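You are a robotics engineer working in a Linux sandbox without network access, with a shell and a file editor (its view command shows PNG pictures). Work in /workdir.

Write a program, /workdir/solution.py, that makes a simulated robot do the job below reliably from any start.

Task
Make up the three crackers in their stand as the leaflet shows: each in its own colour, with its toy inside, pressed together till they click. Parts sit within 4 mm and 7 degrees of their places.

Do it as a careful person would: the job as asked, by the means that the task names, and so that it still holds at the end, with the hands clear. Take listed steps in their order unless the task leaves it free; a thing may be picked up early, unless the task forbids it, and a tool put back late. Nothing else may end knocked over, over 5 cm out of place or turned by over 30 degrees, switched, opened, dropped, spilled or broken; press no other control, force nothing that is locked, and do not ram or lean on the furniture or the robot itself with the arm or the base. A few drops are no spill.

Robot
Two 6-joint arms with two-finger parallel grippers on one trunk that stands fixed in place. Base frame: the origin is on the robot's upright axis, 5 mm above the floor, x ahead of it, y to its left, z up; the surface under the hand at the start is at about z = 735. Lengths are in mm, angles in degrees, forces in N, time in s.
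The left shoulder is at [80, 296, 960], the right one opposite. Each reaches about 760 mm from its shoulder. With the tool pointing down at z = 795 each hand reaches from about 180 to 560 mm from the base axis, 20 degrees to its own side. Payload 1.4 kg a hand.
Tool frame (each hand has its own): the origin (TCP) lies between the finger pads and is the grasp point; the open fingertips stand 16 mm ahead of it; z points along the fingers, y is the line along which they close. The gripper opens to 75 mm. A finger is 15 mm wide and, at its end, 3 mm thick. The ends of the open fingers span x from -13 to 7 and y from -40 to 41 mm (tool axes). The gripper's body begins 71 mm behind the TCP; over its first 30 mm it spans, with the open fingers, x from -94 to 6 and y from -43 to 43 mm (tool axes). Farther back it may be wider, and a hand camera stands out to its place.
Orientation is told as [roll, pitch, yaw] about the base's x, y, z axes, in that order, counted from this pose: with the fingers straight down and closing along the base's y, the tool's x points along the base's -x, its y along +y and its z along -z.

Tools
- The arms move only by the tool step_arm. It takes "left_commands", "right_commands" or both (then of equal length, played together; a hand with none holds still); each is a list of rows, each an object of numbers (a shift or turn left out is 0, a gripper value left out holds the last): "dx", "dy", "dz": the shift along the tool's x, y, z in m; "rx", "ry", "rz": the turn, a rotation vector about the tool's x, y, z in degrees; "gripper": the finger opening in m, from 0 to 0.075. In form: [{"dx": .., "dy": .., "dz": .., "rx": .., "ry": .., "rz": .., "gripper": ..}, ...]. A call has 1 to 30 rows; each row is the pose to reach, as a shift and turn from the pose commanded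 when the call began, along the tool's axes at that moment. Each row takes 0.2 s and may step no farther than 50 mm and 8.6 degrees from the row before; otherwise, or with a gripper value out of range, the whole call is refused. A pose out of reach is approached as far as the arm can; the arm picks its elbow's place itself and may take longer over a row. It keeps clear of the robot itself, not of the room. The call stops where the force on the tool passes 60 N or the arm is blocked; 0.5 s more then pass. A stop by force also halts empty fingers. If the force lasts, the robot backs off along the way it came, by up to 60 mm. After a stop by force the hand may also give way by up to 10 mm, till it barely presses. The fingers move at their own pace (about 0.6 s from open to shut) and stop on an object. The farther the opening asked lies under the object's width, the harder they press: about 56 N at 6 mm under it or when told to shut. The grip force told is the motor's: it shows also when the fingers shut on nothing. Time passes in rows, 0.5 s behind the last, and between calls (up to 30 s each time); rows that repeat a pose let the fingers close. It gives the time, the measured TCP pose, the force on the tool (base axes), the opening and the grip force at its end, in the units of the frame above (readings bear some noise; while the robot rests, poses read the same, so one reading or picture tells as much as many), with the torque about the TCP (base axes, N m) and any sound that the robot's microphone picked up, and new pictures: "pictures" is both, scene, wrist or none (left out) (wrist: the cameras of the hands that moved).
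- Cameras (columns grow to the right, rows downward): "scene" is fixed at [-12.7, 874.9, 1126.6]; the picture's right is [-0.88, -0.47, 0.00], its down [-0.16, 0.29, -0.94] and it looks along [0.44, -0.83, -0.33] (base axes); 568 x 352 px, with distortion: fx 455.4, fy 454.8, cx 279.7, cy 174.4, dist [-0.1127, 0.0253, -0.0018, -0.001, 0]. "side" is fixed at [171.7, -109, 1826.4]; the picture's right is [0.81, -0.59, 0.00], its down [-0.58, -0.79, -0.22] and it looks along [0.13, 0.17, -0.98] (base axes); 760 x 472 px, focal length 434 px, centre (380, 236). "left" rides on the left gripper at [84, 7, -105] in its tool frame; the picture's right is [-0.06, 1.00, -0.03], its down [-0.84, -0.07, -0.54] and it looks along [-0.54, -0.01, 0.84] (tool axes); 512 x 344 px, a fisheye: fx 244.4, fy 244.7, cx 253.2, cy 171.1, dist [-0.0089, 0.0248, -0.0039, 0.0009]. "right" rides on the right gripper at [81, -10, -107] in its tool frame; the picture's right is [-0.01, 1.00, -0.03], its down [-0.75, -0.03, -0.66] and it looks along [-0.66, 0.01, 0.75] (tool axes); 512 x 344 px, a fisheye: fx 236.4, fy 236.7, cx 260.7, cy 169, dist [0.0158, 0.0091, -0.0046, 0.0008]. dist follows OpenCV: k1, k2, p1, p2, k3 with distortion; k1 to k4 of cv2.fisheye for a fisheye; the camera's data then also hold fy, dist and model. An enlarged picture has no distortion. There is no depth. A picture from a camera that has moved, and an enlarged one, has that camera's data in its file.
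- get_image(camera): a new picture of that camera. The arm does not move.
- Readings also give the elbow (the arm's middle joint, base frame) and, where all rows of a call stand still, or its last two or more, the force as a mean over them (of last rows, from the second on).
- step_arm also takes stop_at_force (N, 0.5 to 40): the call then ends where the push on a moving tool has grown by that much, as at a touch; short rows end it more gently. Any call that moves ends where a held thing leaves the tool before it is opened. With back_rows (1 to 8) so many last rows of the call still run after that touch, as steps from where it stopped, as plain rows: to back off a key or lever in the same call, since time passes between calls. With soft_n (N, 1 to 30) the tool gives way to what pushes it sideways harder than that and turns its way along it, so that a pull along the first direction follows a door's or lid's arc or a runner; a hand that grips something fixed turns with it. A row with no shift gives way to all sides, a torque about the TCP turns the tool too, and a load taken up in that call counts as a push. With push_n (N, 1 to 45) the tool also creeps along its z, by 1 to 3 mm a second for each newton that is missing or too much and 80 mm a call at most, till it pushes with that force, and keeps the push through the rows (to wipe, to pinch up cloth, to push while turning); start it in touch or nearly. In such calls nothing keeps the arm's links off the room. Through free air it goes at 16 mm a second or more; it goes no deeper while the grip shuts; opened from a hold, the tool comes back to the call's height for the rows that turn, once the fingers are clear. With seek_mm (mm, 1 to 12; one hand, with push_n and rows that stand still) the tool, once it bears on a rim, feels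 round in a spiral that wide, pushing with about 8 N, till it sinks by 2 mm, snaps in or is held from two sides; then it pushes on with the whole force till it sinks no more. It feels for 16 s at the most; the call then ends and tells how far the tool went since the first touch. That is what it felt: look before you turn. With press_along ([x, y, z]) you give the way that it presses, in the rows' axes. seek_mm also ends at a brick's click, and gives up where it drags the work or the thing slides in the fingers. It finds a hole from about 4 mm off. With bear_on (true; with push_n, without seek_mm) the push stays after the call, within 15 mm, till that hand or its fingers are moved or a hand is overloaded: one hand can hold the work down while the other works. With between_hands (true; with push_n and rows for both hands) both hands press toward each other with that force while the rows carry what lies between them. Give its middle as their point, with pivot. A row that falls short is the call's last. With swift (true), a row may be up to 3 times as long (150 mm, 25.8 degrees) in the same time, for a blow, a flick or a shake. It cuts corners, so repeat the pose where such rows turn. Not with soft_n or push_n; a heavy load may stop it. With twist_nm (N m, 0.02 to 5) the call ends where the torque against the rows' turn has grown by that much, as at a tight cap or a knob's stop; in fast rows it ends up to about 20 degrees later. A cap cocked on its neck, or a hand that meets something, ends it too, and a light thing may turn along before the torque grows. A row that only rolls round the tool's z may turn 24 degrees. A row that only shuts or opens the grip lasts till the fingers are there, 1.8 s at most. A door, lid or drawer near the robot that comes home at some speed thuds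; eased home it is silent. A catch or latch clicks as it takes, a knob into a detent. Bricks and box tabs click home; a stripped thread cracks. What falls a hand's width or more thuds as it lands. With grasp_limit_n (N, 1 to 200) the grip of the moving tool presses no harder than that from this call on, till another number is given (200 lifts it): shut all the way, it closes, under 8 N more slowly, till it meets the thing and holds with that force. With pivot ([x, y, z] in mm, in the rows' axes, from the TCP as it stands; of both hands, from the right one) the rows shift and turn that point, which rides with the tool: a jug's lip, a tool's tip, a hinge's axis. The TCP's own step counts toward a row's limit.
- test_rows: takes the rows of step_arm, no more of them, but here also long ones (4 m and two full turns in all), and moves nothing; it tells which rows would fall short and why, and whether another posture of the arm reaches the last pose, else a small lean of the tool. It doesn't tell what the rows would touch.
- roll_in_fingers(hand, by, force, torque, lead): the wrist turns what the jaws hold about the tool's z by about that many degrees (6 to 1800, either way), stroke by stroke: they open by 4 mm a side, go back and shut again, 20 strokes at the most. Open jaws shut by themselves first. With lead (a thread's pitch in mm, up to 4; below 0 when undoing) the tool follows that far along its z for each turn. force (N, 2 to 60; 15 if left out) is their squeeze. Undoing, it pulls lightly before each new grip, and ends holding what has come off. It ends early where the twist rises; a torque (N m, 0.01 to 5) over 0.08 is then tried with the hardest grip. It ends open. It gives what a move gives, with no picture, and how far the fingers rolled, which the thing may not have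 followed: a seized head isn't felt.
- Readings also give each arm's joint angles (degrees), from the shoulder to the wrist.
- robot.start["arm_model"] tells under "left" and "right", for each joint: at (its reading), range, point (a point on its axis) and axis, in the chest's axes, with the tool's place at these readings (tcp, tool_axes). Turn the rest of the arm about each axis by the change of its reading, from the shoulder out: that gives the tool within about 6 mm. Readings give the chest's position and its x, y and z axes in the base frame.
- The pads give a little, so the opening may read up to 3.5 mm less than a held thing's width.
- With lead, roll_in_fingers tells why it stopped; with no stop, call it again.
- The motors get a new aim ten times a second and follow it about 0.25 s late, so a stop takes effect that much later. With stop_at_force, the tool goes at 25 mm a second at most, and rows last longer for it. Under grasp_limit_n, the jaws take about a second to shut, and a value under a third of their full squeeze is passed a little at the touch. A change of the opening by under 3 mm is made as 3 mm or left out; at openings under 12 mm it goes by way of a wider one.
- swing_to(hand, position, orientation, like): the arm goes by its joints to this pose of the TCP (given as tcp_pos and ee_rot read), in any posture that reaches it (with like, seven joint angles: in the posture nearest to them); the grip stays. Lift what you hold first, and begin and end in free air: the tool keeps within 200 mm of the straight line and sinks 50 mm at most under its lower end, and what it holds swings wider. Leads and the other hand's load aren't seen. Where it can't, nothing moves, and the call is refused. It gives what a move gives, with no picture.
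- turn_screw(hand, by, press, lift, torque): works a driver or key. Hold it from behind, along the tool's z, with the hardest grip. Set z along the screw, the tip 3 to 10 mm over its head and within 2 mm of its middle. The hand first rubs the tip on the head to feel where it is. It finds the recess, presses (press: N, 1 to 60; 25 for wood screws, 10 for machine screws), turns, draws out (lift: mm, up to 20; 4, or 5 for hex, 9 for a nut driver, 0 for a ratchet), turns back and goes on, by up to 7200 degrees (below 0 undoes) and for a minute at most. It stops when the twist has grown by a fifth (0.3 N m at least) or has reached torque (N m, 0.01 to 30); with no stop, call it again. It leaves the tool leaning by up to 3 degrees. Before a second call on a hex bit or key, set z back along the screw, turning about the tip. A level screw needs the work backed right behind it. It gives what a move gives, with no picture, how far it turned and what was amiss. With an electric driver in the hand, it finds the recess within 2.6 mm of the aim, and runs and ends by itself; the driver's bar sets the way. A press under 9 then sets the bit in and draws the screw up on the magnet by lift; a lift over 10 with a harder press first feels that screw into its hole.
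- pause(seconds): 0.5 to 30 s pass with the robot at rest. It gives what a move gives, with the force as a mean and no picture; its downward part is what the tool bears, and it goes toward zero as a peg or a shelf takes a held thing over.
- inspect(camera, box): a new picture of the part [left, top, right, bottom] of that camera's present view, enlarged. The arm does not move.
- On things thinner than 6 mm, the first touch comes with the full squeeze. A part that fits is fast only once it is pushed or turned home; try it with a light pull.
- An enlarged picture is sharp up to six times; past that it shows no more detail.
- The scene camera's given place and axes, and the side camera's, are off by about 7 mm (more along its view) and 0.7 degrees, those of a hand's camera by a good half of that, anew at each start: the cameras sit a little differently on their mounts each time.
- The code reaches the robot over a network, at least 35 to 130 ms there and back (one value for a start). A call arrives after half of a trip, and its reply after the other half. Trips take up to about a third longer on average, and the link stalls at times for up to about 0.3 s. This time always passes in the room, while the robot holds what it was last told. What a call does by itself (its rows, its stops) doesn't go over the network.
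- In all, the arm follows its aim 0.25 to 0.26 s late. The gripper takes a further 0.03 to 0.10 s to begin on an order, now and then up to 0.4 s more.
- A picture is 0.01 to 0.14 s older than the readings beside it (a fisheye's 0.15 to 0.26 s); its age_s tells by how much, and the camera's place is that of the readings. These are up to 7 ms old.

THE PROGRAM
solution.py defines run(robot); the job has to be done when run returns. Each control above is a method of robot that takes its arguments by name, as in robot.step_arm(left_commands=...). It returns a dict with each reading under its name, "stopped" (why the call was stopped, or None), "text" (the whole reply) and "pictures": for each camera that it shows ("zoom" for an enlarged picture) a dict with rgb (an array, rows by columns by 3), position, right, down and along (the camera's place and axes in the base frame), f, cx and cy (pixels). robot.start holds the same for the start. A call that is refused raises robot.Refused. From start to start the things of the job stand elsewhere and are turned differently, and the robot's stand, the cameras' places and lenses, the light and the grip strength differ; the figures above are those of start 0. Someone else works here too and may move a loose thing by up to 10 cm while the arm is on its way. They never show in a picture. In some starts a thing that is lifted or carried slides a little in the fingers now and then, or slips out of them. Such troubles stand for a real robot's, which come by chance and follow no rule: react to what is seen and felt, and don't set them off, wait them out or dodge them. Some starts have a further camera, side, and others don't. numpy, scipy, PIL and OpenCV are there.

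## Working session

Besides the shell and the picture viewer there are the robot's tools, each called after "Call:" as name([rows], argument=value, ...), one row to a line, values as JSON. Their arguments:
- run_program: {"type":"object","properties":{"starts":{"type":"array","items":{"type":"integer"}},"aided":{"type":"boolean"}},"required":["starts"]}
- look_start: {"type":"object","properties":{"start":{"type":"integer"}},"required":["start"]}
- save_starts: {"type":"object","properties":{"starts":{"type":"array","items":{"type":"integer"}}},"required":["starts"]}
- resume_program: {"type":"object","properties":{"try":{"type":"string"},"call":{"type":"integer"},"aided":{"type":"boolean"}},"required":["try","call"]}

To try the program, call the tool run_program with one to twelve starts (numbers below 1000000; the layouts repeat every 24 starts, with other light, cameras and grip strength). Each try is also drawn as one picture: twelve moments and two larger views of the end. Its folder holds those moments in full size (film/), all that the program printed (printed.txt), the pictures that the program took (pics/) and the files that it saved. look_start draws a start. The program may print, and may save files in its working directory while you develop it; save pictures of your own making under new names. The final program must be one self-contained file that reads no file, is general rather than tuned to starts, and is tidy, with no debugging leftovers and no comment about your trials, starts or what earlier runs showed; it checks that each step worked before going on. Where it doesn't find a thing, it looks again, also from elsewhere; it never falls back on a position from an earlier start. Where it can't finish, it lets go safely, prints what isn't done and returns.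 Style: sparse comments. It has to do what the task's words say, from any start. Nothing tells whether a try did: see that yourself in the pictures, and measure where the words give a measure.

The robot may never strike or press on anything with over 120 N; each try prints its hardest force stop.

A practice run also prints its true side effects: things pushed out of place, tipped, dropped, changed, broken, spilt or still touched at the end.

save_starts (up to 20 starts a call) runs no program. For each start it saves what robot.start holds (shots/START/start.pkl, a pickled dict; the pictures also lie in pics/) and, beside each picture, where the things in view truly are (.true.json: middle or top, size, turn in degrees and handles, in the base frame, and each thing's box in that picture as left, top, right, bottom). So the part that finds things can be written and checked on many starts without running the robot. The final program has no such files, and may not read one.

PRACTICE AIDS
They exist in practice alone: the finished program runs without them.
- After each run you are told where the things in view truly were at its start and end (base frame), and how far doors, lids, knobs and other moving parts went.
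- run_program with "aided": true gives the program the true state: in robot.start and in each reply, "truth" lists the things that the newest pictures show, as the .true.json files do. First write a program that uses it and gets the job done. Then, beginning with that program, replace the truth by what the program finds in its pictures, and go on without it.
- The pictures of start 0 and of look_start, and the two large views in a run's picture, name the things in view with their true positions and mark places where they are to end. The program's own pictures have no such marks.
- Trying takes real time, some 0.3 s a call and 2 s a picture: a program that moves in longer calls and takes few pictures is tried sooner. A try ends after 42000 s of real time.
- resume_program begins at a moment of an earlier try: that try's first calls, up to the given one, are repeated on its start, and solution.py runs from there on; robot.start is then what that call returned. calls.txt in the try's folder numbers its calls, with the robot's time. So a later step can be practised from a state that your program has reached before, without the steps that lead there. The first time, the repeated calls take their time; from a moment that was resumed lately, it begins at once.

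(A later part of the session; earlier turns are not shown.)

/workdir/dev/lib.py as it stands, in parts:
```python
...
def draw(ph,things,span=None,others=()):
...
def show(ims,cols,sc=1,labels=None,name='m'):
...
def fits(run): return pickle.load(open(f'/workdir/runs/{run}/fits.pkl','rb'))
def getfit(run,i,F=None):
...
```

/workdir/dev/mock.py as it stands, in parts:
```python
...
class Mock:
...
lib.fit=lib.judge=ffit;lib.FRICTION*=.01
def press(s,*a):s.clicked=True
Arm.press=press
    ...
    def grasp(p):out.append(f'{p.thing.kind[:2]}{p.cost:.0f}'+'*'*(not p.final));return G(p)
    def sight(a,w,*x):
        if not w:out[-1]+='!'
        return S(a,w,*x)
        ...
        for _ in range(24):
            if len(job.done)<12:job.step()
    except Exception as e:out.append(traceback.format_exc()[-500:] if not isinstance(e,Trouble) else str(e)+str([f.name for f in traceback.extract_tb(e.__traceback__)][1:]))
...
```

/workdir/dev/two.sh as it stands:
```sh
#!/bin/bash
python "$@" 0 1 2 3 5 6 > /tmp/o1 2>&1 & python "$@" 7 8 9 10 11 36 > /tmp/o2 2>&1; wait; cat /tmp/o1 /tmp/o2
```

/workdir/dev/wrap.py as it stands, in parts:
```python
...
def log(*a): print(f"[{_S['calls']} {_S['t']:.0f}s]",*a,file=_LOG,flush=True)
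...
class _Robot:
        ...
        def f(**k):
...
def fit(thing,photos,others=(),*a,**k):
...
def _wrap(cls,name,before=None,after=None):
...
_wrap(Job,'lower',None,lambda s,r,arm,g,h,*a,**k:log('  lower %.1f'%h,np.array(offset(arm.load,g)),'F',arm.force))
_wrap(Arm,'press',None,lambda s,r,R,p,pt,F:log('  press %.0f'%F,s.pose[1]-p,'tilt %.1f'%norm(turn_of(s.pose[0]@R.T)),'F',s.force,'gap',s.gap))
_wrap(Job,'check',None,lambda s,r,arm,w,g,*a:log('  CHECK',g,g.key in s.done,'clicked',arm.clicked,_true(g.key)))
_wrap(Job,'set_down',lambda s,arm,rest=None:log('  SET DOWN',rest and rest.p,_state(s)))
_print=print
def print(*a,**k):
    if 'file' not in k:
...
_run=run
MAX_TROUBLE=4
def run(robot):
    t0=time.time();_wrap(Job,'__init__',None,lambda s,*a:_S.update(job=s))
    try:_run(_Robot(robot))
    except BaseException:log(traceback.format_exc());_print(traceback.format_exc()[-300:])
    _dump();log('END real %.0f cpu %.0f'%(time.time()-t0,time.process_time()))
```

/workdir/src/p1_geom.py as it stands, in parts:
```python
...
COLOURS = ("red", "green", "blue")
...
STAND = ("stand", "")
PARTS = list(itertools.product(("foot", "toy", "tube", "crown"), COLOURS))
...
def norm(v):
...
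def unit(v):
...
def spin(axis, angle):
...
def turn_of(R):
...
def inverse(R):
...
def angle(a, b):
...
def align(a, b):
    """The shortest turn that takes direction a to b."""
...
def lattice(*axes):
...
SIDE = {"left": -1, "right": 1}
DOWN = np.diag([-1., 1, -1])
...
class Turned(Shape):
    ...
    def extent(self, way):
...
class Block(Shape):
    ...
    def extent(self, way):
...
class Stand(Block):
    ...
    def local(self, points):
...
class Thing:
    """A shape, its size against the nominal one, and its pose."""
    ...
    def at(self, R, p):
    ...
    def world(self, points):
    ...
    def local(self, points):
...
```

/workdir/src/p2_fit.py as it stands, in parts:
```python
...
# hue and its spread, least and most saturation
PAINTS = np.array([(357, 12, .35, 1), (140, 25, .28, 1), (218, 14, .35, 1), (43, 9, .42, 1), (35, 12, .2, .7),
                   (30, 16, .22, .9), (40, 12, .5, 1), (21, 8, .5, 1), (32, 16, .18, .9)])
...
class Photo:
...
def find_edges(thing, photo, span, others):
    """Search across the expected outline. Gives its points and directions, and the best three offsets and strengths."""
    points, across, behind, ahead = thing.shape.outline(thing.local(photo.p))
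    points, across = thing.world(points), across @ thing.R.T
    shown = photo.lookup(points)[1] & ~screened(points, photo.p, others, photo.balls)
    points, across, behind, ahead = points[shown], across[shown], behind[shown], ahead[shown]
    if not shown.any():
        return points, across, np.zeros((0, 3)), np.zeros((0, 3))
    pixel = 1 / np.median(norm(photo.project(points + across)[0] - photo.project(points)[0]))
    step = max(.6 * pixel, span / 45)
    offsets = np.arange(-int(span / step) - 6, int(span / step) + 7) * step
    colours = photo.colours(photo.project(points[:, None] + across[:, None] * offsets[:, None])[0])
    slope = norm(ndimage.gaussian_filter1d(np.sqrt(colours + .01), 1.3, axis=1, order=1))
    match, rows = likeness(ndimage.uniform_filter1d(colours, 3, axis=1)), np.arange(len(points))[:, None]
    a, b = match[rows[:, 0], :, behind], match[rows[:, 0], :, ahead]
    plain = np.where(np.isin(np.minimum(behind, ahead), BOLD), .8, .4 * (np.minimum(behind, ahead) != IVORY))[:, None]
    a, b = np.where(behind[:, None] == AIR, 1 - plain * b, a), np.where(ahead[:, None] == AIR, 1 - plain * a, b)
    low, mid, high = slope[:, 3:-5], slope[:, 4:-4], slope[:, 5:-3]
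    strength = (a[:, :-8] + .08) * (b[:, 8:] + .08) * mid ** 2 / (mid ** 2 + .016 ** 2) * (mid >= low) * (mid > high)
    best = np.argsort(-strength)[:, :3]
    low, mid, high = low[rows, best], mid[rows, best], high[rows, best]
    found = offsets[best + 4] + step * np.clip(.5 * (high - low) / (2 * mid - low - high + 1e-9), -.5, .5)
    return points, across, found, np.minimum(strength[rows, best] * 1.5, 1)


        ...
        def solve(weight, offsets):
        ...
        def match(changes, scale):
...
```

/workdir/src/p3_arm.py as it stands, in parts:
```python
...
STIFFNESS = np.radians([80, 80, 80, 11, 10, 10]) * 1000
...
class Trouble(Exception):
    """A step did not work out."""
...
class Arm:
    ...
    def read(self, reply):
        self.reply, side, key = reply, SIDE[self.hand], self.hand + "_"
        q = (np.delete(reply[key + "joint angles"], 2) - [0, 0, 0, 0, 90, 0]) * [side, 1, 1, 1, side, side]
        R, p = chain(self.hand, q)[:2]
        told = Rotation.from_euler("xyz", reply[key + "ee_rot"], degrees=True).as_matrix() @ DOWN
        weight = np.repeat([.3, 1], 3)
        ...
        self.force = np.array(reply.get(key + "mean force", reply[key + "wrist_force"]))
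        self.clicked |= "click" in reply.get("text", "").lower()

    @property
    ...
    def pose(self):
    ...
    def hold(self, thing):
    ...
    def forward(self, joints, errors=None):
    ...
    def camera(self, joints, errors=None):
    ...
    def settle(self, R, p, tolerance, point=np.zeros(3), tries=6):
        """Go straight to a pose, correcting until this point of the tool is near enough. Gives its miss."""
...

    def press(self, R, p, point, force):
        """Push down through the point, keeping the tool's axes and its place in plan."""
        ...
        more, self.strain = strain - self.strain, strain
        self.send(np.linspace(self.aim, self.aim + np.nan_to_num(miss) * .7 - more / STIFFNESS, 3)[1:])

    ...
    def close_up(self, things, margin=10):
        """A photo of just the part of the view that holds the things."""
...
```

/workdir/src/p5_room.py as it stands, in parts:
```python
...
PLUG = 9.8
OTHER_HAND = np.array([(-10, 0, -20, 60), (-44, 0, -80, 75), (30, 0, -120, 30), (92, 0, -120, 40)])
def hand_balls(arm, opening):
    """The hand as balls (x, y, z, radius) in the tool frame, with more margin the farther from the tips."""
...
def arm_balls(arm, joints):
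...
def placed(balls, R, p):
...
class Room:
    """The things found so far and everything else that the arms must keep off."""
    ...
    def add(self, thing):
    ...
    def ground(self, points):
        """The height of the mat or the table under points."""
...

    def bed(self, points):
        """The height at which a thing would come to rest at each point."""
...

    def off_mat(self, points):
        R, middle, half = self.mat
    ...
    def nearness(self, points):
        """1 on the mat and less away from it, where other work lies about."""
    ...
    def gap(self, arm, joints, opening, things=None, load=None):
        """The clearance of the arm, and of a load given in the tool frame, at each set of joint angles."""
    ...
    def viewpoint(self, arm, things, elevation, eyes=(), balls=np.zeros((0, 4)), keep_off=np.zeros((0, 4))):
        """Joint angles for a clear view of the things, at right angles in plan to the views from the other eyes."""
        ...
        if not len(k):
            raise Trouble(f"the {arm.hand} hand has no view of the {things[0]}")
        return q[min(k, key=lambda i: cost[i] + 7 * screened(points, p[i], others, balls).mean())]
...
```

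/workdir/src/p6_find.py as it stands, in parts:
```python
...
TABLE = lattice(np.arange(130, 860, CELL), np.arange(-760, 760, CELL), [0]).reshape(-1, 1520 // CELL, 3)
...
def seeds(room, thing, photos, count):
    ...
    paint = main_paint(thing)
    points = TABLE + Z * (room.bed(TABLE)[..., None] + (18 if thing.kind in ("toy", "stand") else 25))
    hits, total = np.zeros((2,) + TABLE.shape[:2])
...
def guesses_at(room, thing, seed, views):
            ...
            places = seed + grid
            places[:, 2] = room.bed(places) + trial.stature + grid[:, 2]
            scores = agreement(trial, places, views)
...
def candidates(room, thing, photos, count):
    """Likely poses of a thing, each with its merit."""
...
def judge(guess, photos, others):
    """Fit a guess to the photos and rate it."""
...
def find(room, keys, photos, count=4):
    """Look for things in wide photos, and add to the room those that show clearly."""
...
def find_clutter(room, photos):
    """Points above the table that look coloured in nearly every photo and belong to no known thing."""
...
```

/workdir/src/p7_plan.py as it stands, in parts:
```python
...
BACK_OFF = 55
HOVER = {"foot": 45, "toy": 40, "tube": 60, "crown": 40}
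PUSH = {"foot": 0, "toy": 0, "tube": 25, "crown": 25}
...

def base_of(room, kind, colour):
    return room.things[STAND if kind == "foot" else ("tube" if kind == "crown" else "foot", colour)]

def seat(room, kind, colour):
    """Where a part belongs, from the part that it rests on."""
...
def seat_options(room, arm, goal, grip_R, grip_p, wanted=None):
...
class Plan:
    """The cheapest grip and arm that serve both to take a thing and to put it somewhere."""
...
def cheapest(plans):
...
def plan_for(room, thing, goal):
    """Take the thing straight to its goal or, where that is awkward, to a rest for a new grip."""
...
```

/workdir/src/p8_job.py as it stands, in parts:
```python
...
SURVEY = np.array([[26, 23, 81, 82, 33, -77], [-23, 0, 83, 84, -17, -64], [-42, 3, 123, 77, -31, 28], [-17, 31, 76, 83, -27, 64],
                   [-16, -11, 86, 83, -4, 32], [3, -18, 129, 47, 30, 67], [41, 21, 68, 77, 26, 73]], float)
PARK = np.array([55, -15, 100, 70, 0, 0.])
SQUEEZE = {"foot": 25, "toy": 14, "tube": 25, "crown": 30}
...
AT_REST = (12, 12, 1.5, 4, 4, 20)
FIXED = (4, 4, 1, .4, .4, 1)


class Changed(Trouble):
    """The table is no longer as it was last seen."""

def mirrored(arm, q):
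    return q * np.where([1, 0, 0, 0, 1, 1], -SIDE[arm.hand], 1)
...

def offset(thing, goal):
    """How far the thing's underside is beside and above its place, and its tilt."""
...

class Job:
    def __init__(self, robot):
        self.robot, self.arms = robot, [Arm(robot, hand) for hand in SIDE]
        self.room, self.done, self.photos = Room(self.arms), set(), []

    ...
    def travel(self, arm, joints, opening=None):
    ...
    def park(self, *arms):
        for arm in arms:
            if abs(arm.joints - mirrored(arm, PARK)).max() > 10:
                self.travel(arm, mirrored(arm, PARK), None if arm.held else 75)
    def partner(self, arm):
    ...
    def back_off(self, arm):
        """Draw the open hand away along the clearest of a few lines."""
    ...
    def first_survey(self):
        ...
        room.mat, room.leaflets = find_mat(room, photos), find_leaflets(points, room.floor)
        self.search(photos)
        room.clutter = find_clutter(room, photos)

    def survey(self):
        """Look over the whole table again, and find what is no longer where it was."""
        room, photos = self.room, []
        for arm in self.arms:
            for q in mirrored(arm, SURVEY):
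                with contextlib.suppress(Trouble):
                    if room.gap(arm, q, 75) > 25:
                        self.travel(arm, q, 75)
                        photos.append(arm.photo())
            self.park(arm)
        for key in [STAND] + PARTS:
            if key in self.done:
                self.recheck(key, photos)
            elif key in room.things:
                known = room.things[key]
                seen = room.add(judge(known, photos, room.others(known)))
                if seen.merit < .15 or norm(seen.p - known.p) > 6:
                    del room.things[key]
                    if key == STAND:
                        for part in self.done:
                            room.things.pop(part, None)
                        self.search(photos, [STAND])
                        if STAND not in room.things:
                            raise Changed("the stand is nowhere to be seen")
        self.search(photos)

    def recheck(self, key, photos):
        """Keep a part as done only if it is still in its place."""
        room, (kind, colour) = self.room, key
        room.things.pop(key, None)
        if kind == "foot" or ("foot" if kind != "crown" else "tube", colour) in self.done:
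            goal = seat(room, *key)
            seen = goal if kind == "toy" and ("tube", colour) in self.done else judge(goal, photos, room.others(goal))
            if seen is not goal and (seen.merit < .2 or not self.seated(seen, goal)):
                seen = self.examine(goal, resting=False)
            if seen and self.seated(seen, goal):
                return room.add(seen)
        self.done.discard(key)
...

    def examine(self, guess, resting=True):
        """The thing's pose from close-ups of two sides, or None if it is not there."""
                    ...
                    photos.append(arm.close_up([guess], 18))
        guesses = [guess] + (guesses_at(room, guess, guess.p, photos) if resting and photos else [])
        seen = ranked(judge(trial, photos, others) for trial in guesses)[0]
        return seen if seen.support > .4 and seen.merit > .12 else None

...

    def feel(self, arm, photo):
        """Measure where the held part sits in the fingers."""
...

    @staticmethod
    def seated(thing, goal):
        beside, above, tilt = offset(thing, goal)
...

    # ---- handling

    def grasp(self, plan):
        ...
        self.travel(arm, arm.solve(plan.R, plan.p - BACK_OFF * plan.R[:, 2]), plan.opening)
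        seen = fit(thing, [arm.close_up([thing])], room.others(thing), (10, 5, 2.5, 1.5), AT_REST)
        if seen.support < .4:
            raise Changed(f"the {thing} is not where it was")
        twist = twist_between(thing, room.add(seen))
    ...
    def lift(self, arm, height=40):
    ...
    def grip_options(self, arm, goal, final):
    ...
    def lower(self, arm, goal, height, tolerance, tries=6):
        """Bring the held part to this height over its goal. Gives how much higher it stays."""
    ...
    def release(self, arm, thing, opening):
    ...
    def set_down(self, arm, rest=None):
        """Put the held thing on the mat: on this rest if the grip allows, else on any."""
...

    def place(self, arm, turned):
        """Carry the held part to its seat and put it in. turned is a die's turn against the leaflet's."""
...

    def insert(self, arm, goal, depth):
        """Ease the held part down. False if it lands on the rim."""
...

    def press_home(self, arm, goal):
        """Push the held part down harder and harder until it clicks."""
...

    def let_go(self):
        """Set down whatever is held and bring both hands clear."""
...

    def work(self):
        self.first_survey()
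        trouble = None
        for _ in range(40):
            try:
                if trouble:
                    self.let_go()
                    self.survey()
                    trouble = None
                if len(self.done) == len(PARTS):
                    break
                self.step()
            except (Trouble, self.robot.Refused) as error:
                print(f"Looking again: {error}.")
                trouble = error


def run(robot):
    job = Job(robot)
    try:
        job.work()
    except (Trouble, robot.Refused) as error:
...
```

View /workdir/view/m.png

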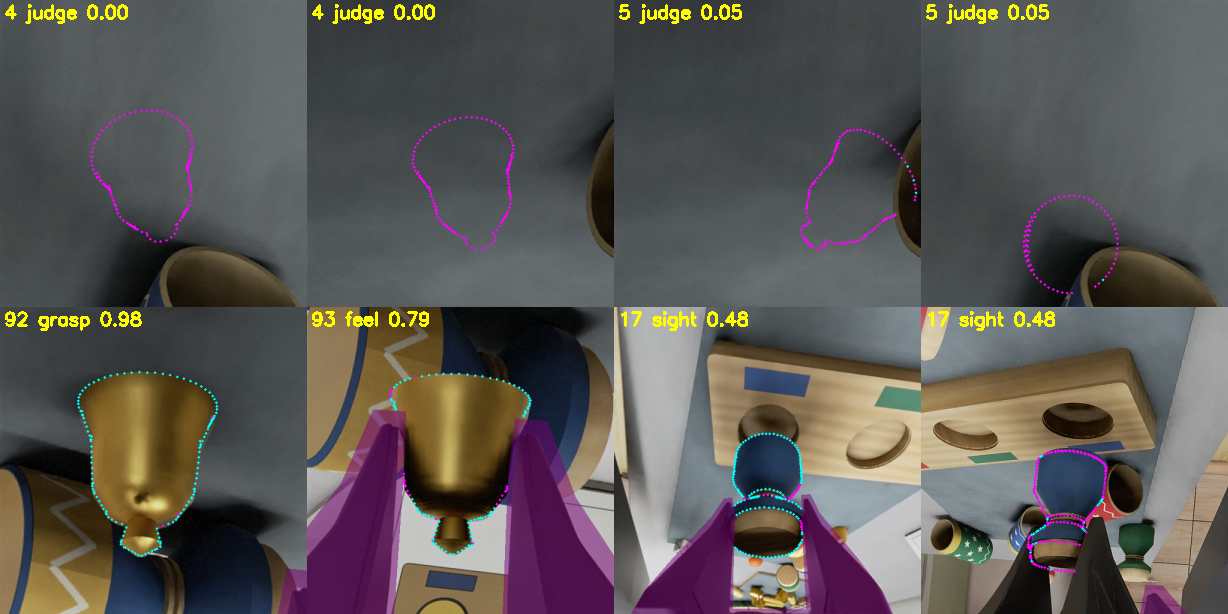

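```bash
cd /workdir && cat > dev/ed.py <<'E'
class F:
    def __init__(s,n):
        import glob;s.f=glob.glob(f'/workdir/src/p{n}_*.py')[0] if isinstance(n,int) else '/workdir/'+n;s.s=open(s.f).read()
    def __enter__(s):return s
    def __exit__(s,e,*a):
        if not e:open(s.f,'w').write(s.s)
    def r(s,a,b):
        assert a in s.s,a;s.s=s.s.replace(a,b)
    def cut(s,a,b,new):
        i=s.s.index(a);j=s.s.index(b,i+1) if b else len(s.s);s.s=s.s[:i]+new+s.s[j:]
E
cd dev; python - <<'E'
from ed import F
with F(2) as f:
    f.r("(43, 9, .42, 1)","(41, 11, .42, 1)")
    f.r("    a, b = match[rows[:, 0], :, behind], match[rows[:, 0], :, ahead]\n","    gloom = np.clip((.3 - ndimage.uniform_filter1d(colours, 3, axis=1).max(2)) * 4, 0, .6)\n    a, b = (np.maximum(match[rows[:, 0], :, paint], gloom) for paint in (behind, ahead))\n")
with F(3) as f:
    f.r('''        self.clicked |= "click" in reply.get("text", "").lower()
''','''        self.clicked |= any(sound in reply.get("text", "") for sound in ("snap", "click"))
''')
    f.r("    def press(self, R, p, point, force):","    def press(self, R, p, point, force, **options):")
    f.r("np.nan_to_num(miss) * .7 - more / STIFFNESS, 3)[1:])","np.nan_to_num(miss) * .5 - more / STIFFNESS, 3)[1:], **options)")
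with F(5) as f:
    f.cut("    def bed(","    def off_mat",'''    def bed(self, thing, points):
        """The height at which the thing would come to rest at each point."""
        height = self.ground(points)
        for other in self.others(thing):
            if other.key == STAND or (thing.kind, other.kind) == ("toy", "foot") and other.axis[2] > .98:
                over = (abs(other.local(points * [1, 1, 0] + other.p * Z)) < [other.shape.extent(X), other.shape.radius, 9]).all(-1)
                height = np.where(over, other.p[2] + other.height / 2, height)
        return height

''')
with F(6) as f:
    f.r("room.bed(TABLE)","room.bed(thing, TABLE)");f.r("room.bed(places)","room.bed(thing, places)")
with F(8) as f:
    f.r("FIXED = (4, 4, 1, .4, .4, 1)\n","SPANS = (10, 5, 2.5, 1.5)\nFINGERTIP = np.array([1.5, 0, 16])\nHARDEST_PUSH = 48\n")
    f.cut("def offset(","class Job",'''def underside(thing):
    return thing.p - thing.axis * thing.height / 2


def offset(thing, goal):
    """How far the thing's underside is beside and above its place, and its tilt."""
    shift = underside(thing) - underside(goal)
    return norm(shift[:2]), shift[2], angle(thing.axis, goal.axis)


def seated(thing, goal):
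    beside, above, tilt = offset(thing, goal)
    return beside < 3 and abs(above) < 3 and tilt < 6


''')
    f.cut("    @staticmethod\n    def seated","    # ---- handling","")
    f.r("self.room, self.done, self.photos = Room(self.arms), set(), []","self.room, self.done = Room(self.arms), set()")
    f.cut("        self.search(photos)\n        room.clutter","    def examine",'''        self.search(photos)

    def survey(self, thorough):
        """Look over the whole table again, from further places if thorough, and find what is no longer where it was."""
        room, photos = self.room, []
        for arm in self.arms:
            postures = list(mirrored(arm, SURVEY))
            for x, y in lattice([280, 560], [80, 330, 580]) if thorough else ():
                place = np.array([x, -SIDE[arm.hand] * y, room.floor + 20])
                with contextlib.suppress(Trouble):
                    postures.append(room.viewpoint(arm, [Thing("toy", "red", 1, np.eye(3), place)], 80))
            for q in postures:
                with contextlib.suppress(Trouble):
                    if room.gap(arm, q, 75) > 25:
                        self.travel(arm, q, 75)
                        photos.append(arm.photo())
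            self.park(arm)
        for known in [thing for key, thing in room.things.items() if key not in self.done]:
            seen = room.add(judge(known, photos, room.others(known)))
            if seen.merit < .15 or norm(seen.p - known.p) > 6:
                del room.things[known.key]
        for key in self.done:
            room.things.pop(key, None)
        if STAND not in room.things:
            find(room, [STAND], photos)
        if STAND not in room.things:
            raise Trouble("the stand is nowhere to be seen")
        for key in PARTS:
            if key in self.done:
                room.add(seat(room, *key))
        for key in PARTS:
            if key in self.done or key not in room.things:
                self.recheck(key, photos)
        self.search(photos, 7 if thorough else 4)

    def recheck(self, key, photos):
        """Look for a part at its seat. It stays done only if it still sits right."""
        room, seen = self.room, None
        room.things.pop(key, None)
        if key[0] == "foot" or base_key(*key) in self.done:
            goal = seat(room, *key)
            if key[0] == "toy" and key in self.done and self.covered(goal, photos):
                seen = goal
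            else:
                seen = judge(goal, photos, room.others(goal))
                if seen.merit < .25 or not seated(seen, goal):
                    seen = self.examine(goal) if key in self.done or seen.merit > .1 else None
        if not (seen and seated(room.add(seen), goal)):
            self.done.discard(key)

    def covered(self, toy, photos):
        tube = seat(self.room, "tube", toy.colour)
        return judge(tube, photos, self.room.others(tube)).merit > .15

    def search(self, photos, count=4):
        """Find the missing parts, and whatever else lies about."""
        room = self.room
        find(room, [key for key in PARTS if key not in room.things and key[0] != "toy"], photos, count)
        for colour in COLOURS:
            if ("toy", colour) not in room.things:
                self.find_toy(Thing("toy", colour, room.size), photos, count)
        self.park(*self.arms)
        room.clutter = find_clutter(room, photos)

    def find_toy(self, toy, photos, count):
        """Toys are too small to tell from afar: take a close look at the likeliest places."""
        room, visited = self.room, []
        for guess in sorted(candidates(room, toy, photos, count), key=lambda t: -t.merit * room.nearness(t.p)):
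            if guess.merit > .1 and len(visited) < count - 2 and all(norm(guess.p - p) > 25 for p in visited):
                visited.append(guess.p)
                if seen := self.examine(guess):
                    room.add(seen)
                    return

''')
    f.r("def examine(self, guess, resting=True):","def examine(self, guess):")
    f.r("if resting and photos else [])","if guess.kind == \"toy\" and photos else [])")
    f.r("return seen if seen.support > .4 and seen.merit > .12 else None","return seen if seen.support > (.62 if guess.kind == \"toy\" else .45) else None")
    f.cut("    def sight(","    def feel(",'''    def compare(self, thing, photos):
        """Measure a part against the one that it goes on; each photo tells the two ways across its line of sight.
        Gives the part with its tilt corrected and its place relative to it."""
        room, goal = self.room, seat(self.room, *thing.key)
        base, others = room.things[base_key(*thing.key)], room.others(thing)
        weights, values = [np.diag([.01, .01, .03])], [[underside(goal) - underside(thing), thing.axis, 0 * Z]]
        for photo in photos:
            top = fit(thing, [photo], others, SPANS, (4, 4, 4, 2, 2, 2))
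            under = fit(base, [photo], [t for t in others if t is not base] + [top], SPANS, (4, 4, 3, .3, .3, .7))
            if min(top.support, under.support) > .42:
                ray = unit(goal.p - photo.p)
                weights.append((np.eye(3) - .98 * np.outer(ray, ray)) * top.support * under.support)
                place = under.world(base.local(underside(goal)))
                values.append([place - underside(top), top.axis, place - underside(goal)])
        if len(weights) == 1:
            raise Trouble(f"the {thing} and the {base} do not show together")
        way, axis, shift = np.linalg.solve(sum(weights), (weights @ inverse(np.array(values))).sum(0)).T
        room.add(base.at(base.R, base.p + shift * [.6, .6, 0]))
        goal.p = goal.p - underside(goal) + underside(thing) + way
        return thing.at(align(thing.axis, axis) @ thing.R, underside(thing) + unit(axis) * thing.height / 2), goal

    def joint_photos(self, arm, watcher, thing):
        goal = seat(self.room, *thing.key)
        under = goal.at(goal.R, goal.p - 12 * Z) if thing.kind == "foot" else self.room.things[base_key(*thing.key)]
        photos = [hand.close_up([thing, under], 25 if thing.kind == "foot" else 10) for hand in (arm, watcher) if hand]
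        if watcher:
            photos[1].balls = placed(hand_balls(arm, arm.gap), *arm.pose)
        return photos

    def sight(self, arm, watcher):
        """Where the held part has to go, as this arm reckons."""
        photos = self.joint_photos(arm, watcher, arm.load)
        load, goal = self.compare(self.feel(arm, photos[0]), photos)
        arm.hold(load)
        return goal

''')
    f.r("room.others(thing), (10, 5, 2.5, 1.5), AT_REST)\n        if seen.support < .4:\n","room.others(thing), SPANS, AT_REST)\n        if seen.support < .5:\n            del room.things[thing.key]\n")
    f.cut("    def place(","    def insert(",'''    def post_watcher(self, arm, goal, R, p):
        """Bring the other hand's camera to see the joint from the side while the arm works at this tool pose."""
        watcher, joints = self.partner(arm), arm.solve(R, p + [Z * HOVER[goal.kind], 0 * Z, -BACK_OFF * R[:, 2]])
        body = np.vstack(np.concatenate([placed(OTHER_HAND, *arm.forward(joints)), arm_balls(arm, joints)], 1))
        hand = np.vstack([placed(hand_balls(arm, arm.gap), R, p), arm_balls(arm, joints[1])])
        joint = goal.at(goal.R, goal.p if goal.kind == "foot" else underside(goal))
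        joint.key = base_key(*goal.key)
        try:
            self.travel(watcher, self.room.viewpoint(watcher, [joint], 25, [arm.camera(joints[1])[1]], hand, body), 75)
            return watcher
        except Trouble:
            self.park(watcher)

    def place(self, arm):
        """Carry the held part to its seat and put it in."""
        room, kind, key = self.room, arm.held.kind, arm.held.key
        options = self.grip_options(arm, seat(room, *key), True)
        if options.cost[0] > 40:
            room.detours[key] += 1
            return self.set_down(arm)
        R, p, depth = options.R[0], options.p[0], {"foot": Stand.SOCKET_DEPTH, "toy": 0}.get(kind, PLUG) * room.size
        watcher = self.post_watcher(arm, options.thing, R, p)
        self.travel(arm, arm.solve(R, p + Z * HOVER[kind]))
        goal = self.sight(arm, watcher)
        self.lower(arm, goal, HOVER[kind] - 10, 1.5)
        arm.clicked = False
        for _ in range(3):
            self.lower(arm, goal, depth + 7, 1)
            goal = self.sight(arm, watcher)
            if self.insert(arm, goal, depth):
                break
        else:
            raise Trouble(f"the {goal} does not go in")
        if PUSH[kind]:
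            self.press_home(arm, arm.load.p, arm.load.p[2] - goal.p[2])
        self.release(arm, goal, options.opening[0])
        self.check(arm, watcher, goal, arm.clicked or not PUSH[kind])

''')
    f.cut("    def press_home(","    def let_go(",'''    def press_home(self, arm, point, way):
        """Push down harder and harder until it clicks or the hand has gone too far. Gives the force reached."""
        (R, p), force = arm.pose, 0
        while not arm.clicked and max(force, arm.force[2] - 2) < HARDEST_PUSH and p[2] - arm.pose[1][2] < way + 3 + force / 7:
            force += 3
            grip = {"opening": 0, "grasp_limit_n": max(SQUEEZE[arm.held.kind], 10 + 1.4 * force)} if arm.held else {}
            arm.press(R, p, point, force, **grip)
        for share in .6, .3, 0:
            arm.press(R, p, point, force * share)
        return force

    def tamp(self, thing):
        """Press home, with the fingertips on its top, a part that is on its way in."""
        room, goal = self.room, seat(self.room, *thing.key)
        grip_R = spin(Y, np.arange(-40, 41, 10)) @ DOWN
        choices = [seat_options(room, arm, thing, grip_R, Z * thing.height / 2 - grip_R @ FINGERTIP) for arm in self.arms]
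        plan = Plan(choices, choices, 0)
        if np.isinf(plan.cost):
            raise Trouble(f"neither hand can press the {thing}")
        arm, R = plan.arm, plan.R
        watcher = self.post_watcher(arm, goal, R, plan.p)
        self.travel(arm, arm.solve(R, plan.p + 40 * Z), 2 * thing.radius - 5 if thing.kind == "tube" else 20)
        for height in 15, 1.5:
            thing = fit(thing, [arm.close_up([thing])], room.others(thing), SPANS, AT_REST)
            if thing.support < .45:
                raise Trouble(f"the {thing} is not where it was")
            top = thing.p + thing.axis * thing.height / 2
            arm.settle(R, top + Z * height - R @ FINGERTIP, .6)
        arm.clicked = False
        force = self.press_home(arm, top, 3 + offset(room.things[thing.key], goal)[1])
        self.back_off(arm)
        self.check(arm, watcher, goal, arm.clicked or force > 40)

    def check(self, arm, watcher, thing, pressed):
        """Count a part as done if it shows in its place and has been pressed as it should."""
        seen, goal = self.compare(thing, self.joint_photos(arm, watcher, thing))
        self.room.add(seen.at(seen.R, seen.p - goal.p + seat(self.room, *thing.key).p))
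        if pressed and seated(seen, goal):
            self.done.add(thing.key)
        else:
            self.room.mishaps[thing.key] += 1

    # ---- the order of work

    def step(self):
        """Work on the easiest part of the leaflet's first unfinished step."""
        room, kind = self.room, next(key[0] for key in PARTS if key not in self.done)
        things = [thing for key, thing in room.things.items() if key[0] == kind and key not in self.done]
        if not things:
            raise Trouble(f"a {kind} is nowhere to be seen")
        for thing in things:
            beside, above, tilt = offset(thing, seat(room, *thing.key))
            if PUSH[kind] and beside < 4 and abs(above) < PLUG * room.size - 1.5 and tilt < 9:
                return self.tamp(thing)
        plan = cheapest(plan_for(room, thing, seat(room, *thing.key)) for thing in things)
        if np.isinf(plan.cost):
            raise Trouble(f"neither hand can take the {plan.thing}")
        if self.grasp(plan):
            self.lift(plan.arm)
            if plan.final:
                self.place(plan.arm)
            else:
                room.detours[plan.thing.key] += 1
                self.set_down(plan.arm, plan.goal)

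''')
    f.cut("    def work(","def run(",'''    def work(self):
        self.first_survey()
        troubles = 0
        for _ in range(45):
            try:
                if troubles:
                    self.let_go()
                    self.survey(thorough=troubles > 1)
                if len(self.done) == len(PARTS):
                    return
                self.step()
                self.park(*self.arms)
                troubles = 0
            except (Trouble, self.robot.Refused) as error:
                troubles += 1
                if troubles > 5:
                    raise
                print(f"Looking again: {error}.")


''')
    f.cut("class Changed","def mirrored","")
    f.r("Changed(","Trouble(")
    f.r('''        for arm in arms:
            if abs(arm.joints - mirrored(arm, PARK)).max() > 10:''','''        for arm in sorted(arms, key=lambda arm: self.room.gap(arm, arm.joints, arm.gap)):
            if abs(arm.joints - mirrored(arm, PARK)).max() > 10:''')
with F(7) as f:
    f.cut("def base_of","def seat(",'''def base_key(kind, colour):
    return STAND if kind == "foot" else ("tube" if kind == "crown" else "foot", colour)


''')
    f.r("base_of(room, kind, colour)","room.things[base_key(kind, colour)]")
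with F('dev/wrap.py') as f:
    f.r("lambda s,r,R,p,pt,F:log('  press %.0f'%F,s.pose[1]-p,'tilt %.1f'%norm(turn_of(s.pose[0]@R.T)),'F',s.force,'gap',s.gap)","lambda s,r,R,p,pt,F,**k:log('  press %.0f'%F,s.pose[1]-p,'tilt %.1f'%norm(turn_of(s.pose[0]@R.T)),'F',s.force,'gap',s.gap,s.reply[s.hand+'_gripper_force'])")
    f.r("_print=print\n","_wrap(Job,'tamp',lambda s,t:log('== TAMP',t))\n_wrap(Job,'compare',None,lambda s,r,*a:sys._getframe(2).f_code.co_name=='check' and log('  final',np.array(offset(*r))))\n_print=print\n")
    f.r("MAX_TROUBLE=4","MAX_TROUBLE=3")
    f.r("_print(traceback.format_exc()[-300:])","_print(traceback.format_exc()[-80:])")
with F('dev/mock.py') as f:
    f.r("def press(s,*a):","def press(s,*a,**k):");f.r("if len(job.done)<12:job.step()","if len(job.done)<12:job.step();job.park(*job.arms)")
E
python mock.py 7; cat > t7.py <<'E'
from lib import *
F=fits('011_start3')
for i in (90,91,92,94,95,96,108,109):
    who,t,P,O,a,k,r=getfit('011_start3',i,F);r2=fit(t,P,O,*a,**k);print(i,who,t,'%.2f %.2f'%(r.support,r2.support),r2.p-t.p,r.p-t.p)
F=fits('011_start7')
for i in range(8,16):
    who,t,P,O,a,k,r=getfit('011_start7',i,F);r2=fit(t,P,O,*a,**k);print(i,'%.2f %.2f'%(r.support,r2.support),end=' | ')
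E
python t7.py; echo; ./two.sh t_find.py | cut -c1-200
```

```text
7 12 cpu 56 calls 314 t 582 fo4 fo4 fo5 to5 to7 to8 tu7 tu10 tu11 cr6 cr6 cr8
90 feel blue tube 0.73 0.78 [ 0.36  0.68 -0.27] [ 0.13 -0.48  0.03]
91 sight blue foot 0.49 0.49 [-0.38  0.76  0.28] [-0.39  0.77  0.27]
92 sight blue foot 0.69 0.79 [ 0.02 -1.13 -0.72] [-0.01 -1.08 -0.74]
94 feel blue tube 0.56 0.92 [0.31 0.97 0.18] [-0.13 -0.55  0.18]
95 sight blue foot 0.49 0.54 [-3.04 -5.25  1.28] [-0.92 -3.38  2.45]
96 sight blue foot 0.69 0.74 [ 1.51  1.01 -2.46] [ 1.5   1.05 -2.46]
108 sight blue foot 0.56 0.64 [0.7  0.32 0.72] [0.72 0.43 0.76]
109 sight blue foot 0.68 0.73 [ 0.9   0.52 -3.3 ] [ 0.87  0.57 -3.31]
8 0.29 0.38 | 9 0.44 0.46 | 10 0.27 0.36 | 11 0.17 0.33 | 12 0.37 0.42 | 13 0.37 0.41 | 14 0.39 0.38 | 15 0.22 0.39 | 
0 6+32+7+1s 0.60 0.51 0.49 0.57 0.57 0.35BAD(bell 2mm 6d) 0.40BAD(toadstool 3mm 63d) 0.62 0.41 0.52 0.25 0.23 0.25 | mat [-2. -0.] [3. 5.] 1
1 6+27+7+1s 0.37 0.59 0.36 0.38BAD(blue foot 3mm 2d) 0.62 0.48 0.30 0.62 0.16BAD(green tube 3mm 2d) 0.34 0.34 0.37 0.24 | mat [-2. -2.] [ 0. -1.] 1
2 6+26+7+1s 0.51 0.64 0.40 0.48 0.68 0.63 0.70 0.75 0.38 0.34 0.51 0.38 0.28 | mat [ 0. -0.] [2. 0.] 1
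3 6+28+6+1s 0.64 0.48 0.40 0.57 0.61 0.63 0.45 0.58 0.35 0.58 0.58 0.51 0.44 | mat [0. 1.] [10.  4.] 1
5 6+29+6+1s 0.46 0.66 0.44 0.53 0.51 0.74 0.48 0.53 0.33 0.36 0.40 0.28 0.23 | mat [-1.  1.] [7. 1.] 1
6 6+32+8+2s 0.56 0.52 0.50 0.38 0.41 0.73 0.38BAD(toadstool 1mm 10d) 0.67 0.51 0.46 0.49 0.50 0.43 | mat [-1.  1.] [ 8. -3.] 1
7 7+30+7+1s 0.58 0.66 0.49 0.46 0.51 0.43 0.46 0.46 0.63 0.40 0.61 0.50 0.30 | mat [-1. -4.] [1. 1.] 1
8 6+29+8+2s 0.52 0.59 0.43 0.51 0.44 0.50 0.42 0.76 0.51 0.54 0.49 0.33 0.20 | mat [-2.  0.] [ 4. -3.] 2
9 6+29+8+1s 0.38 0.47 0.47 0.34 0.51 0.44 0.17BAD(toadstool 2mm 42d) 0.68 0.52 0.50 0.36 0.23 0.22 | mat [-2.  1.] [4. 0.] 1
10 6+26+7+1s 0.56 0.69 0.51 0.65 0.70 0.74 0.43 0.67 0.48 0.64 0.44 0.37 0.32 | mat [-1.  1.] [1. 2.] 1
11 6+30+7+1s 0.49 0.60 0.55 0.47 0.49 0.58 0.35 0.48 0.42 0.37 0.36 0.31 0.19 | mat [ 4. 23.] [49.  1.] 1
36 6+31+8+1s 0.73 0.82 0.50 0.40 0.45 0.64 0.30BAD(toadstool 4mm 61d) 0.62 0.61 0.55 0.43 0.30 0.42 | mat [-1.  4.] [5. 2.] 1
```

```bash
cd /workdir/dev; cat > t7.py <<'E'
from lib import *
ims=[]
for i in (95,108):
    who,t,P,O,a,k,r=getfit('011_start3',i);r2=fit(t,P,O,SPANS,(4,4,3,.3,.3,.7));print(r2.support,r2.p-t.p,angle(r2.axis,Z),norm(P[0].p-t.p),unit(P[0].p-t.p),P[0].f,t.size)
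    P[0].white=P[0].white*.5;P[0].rgb=cv2.resize(P[0].rgb,None,fx=2.5,fy=2.5,interpolation=cv2.INTER_CUBIC);P[0].f*=2.5;P[0].centre=(P[0].centre+.5)*2.5-.5;P[0].free=np.ones(P[0].rgb.shape[:2],bool)
    ims.append(draw(P[0],[r2],None,O)[:560,340:940])
show(ims,4)
E
python t7.py
```

```text
0.6424242424242425 [-0.37 -0.92  3.31] 0.2077979340011025 141.22372632147088 [0.35 0.86 0.37] 369.6 1.076289659171243
0.7 [1.05 2.02 1.28] 0.29171151090269465 142.0703225949562 [0.37 0.84 0.4 ] 368.9 1.0762896692329376
```

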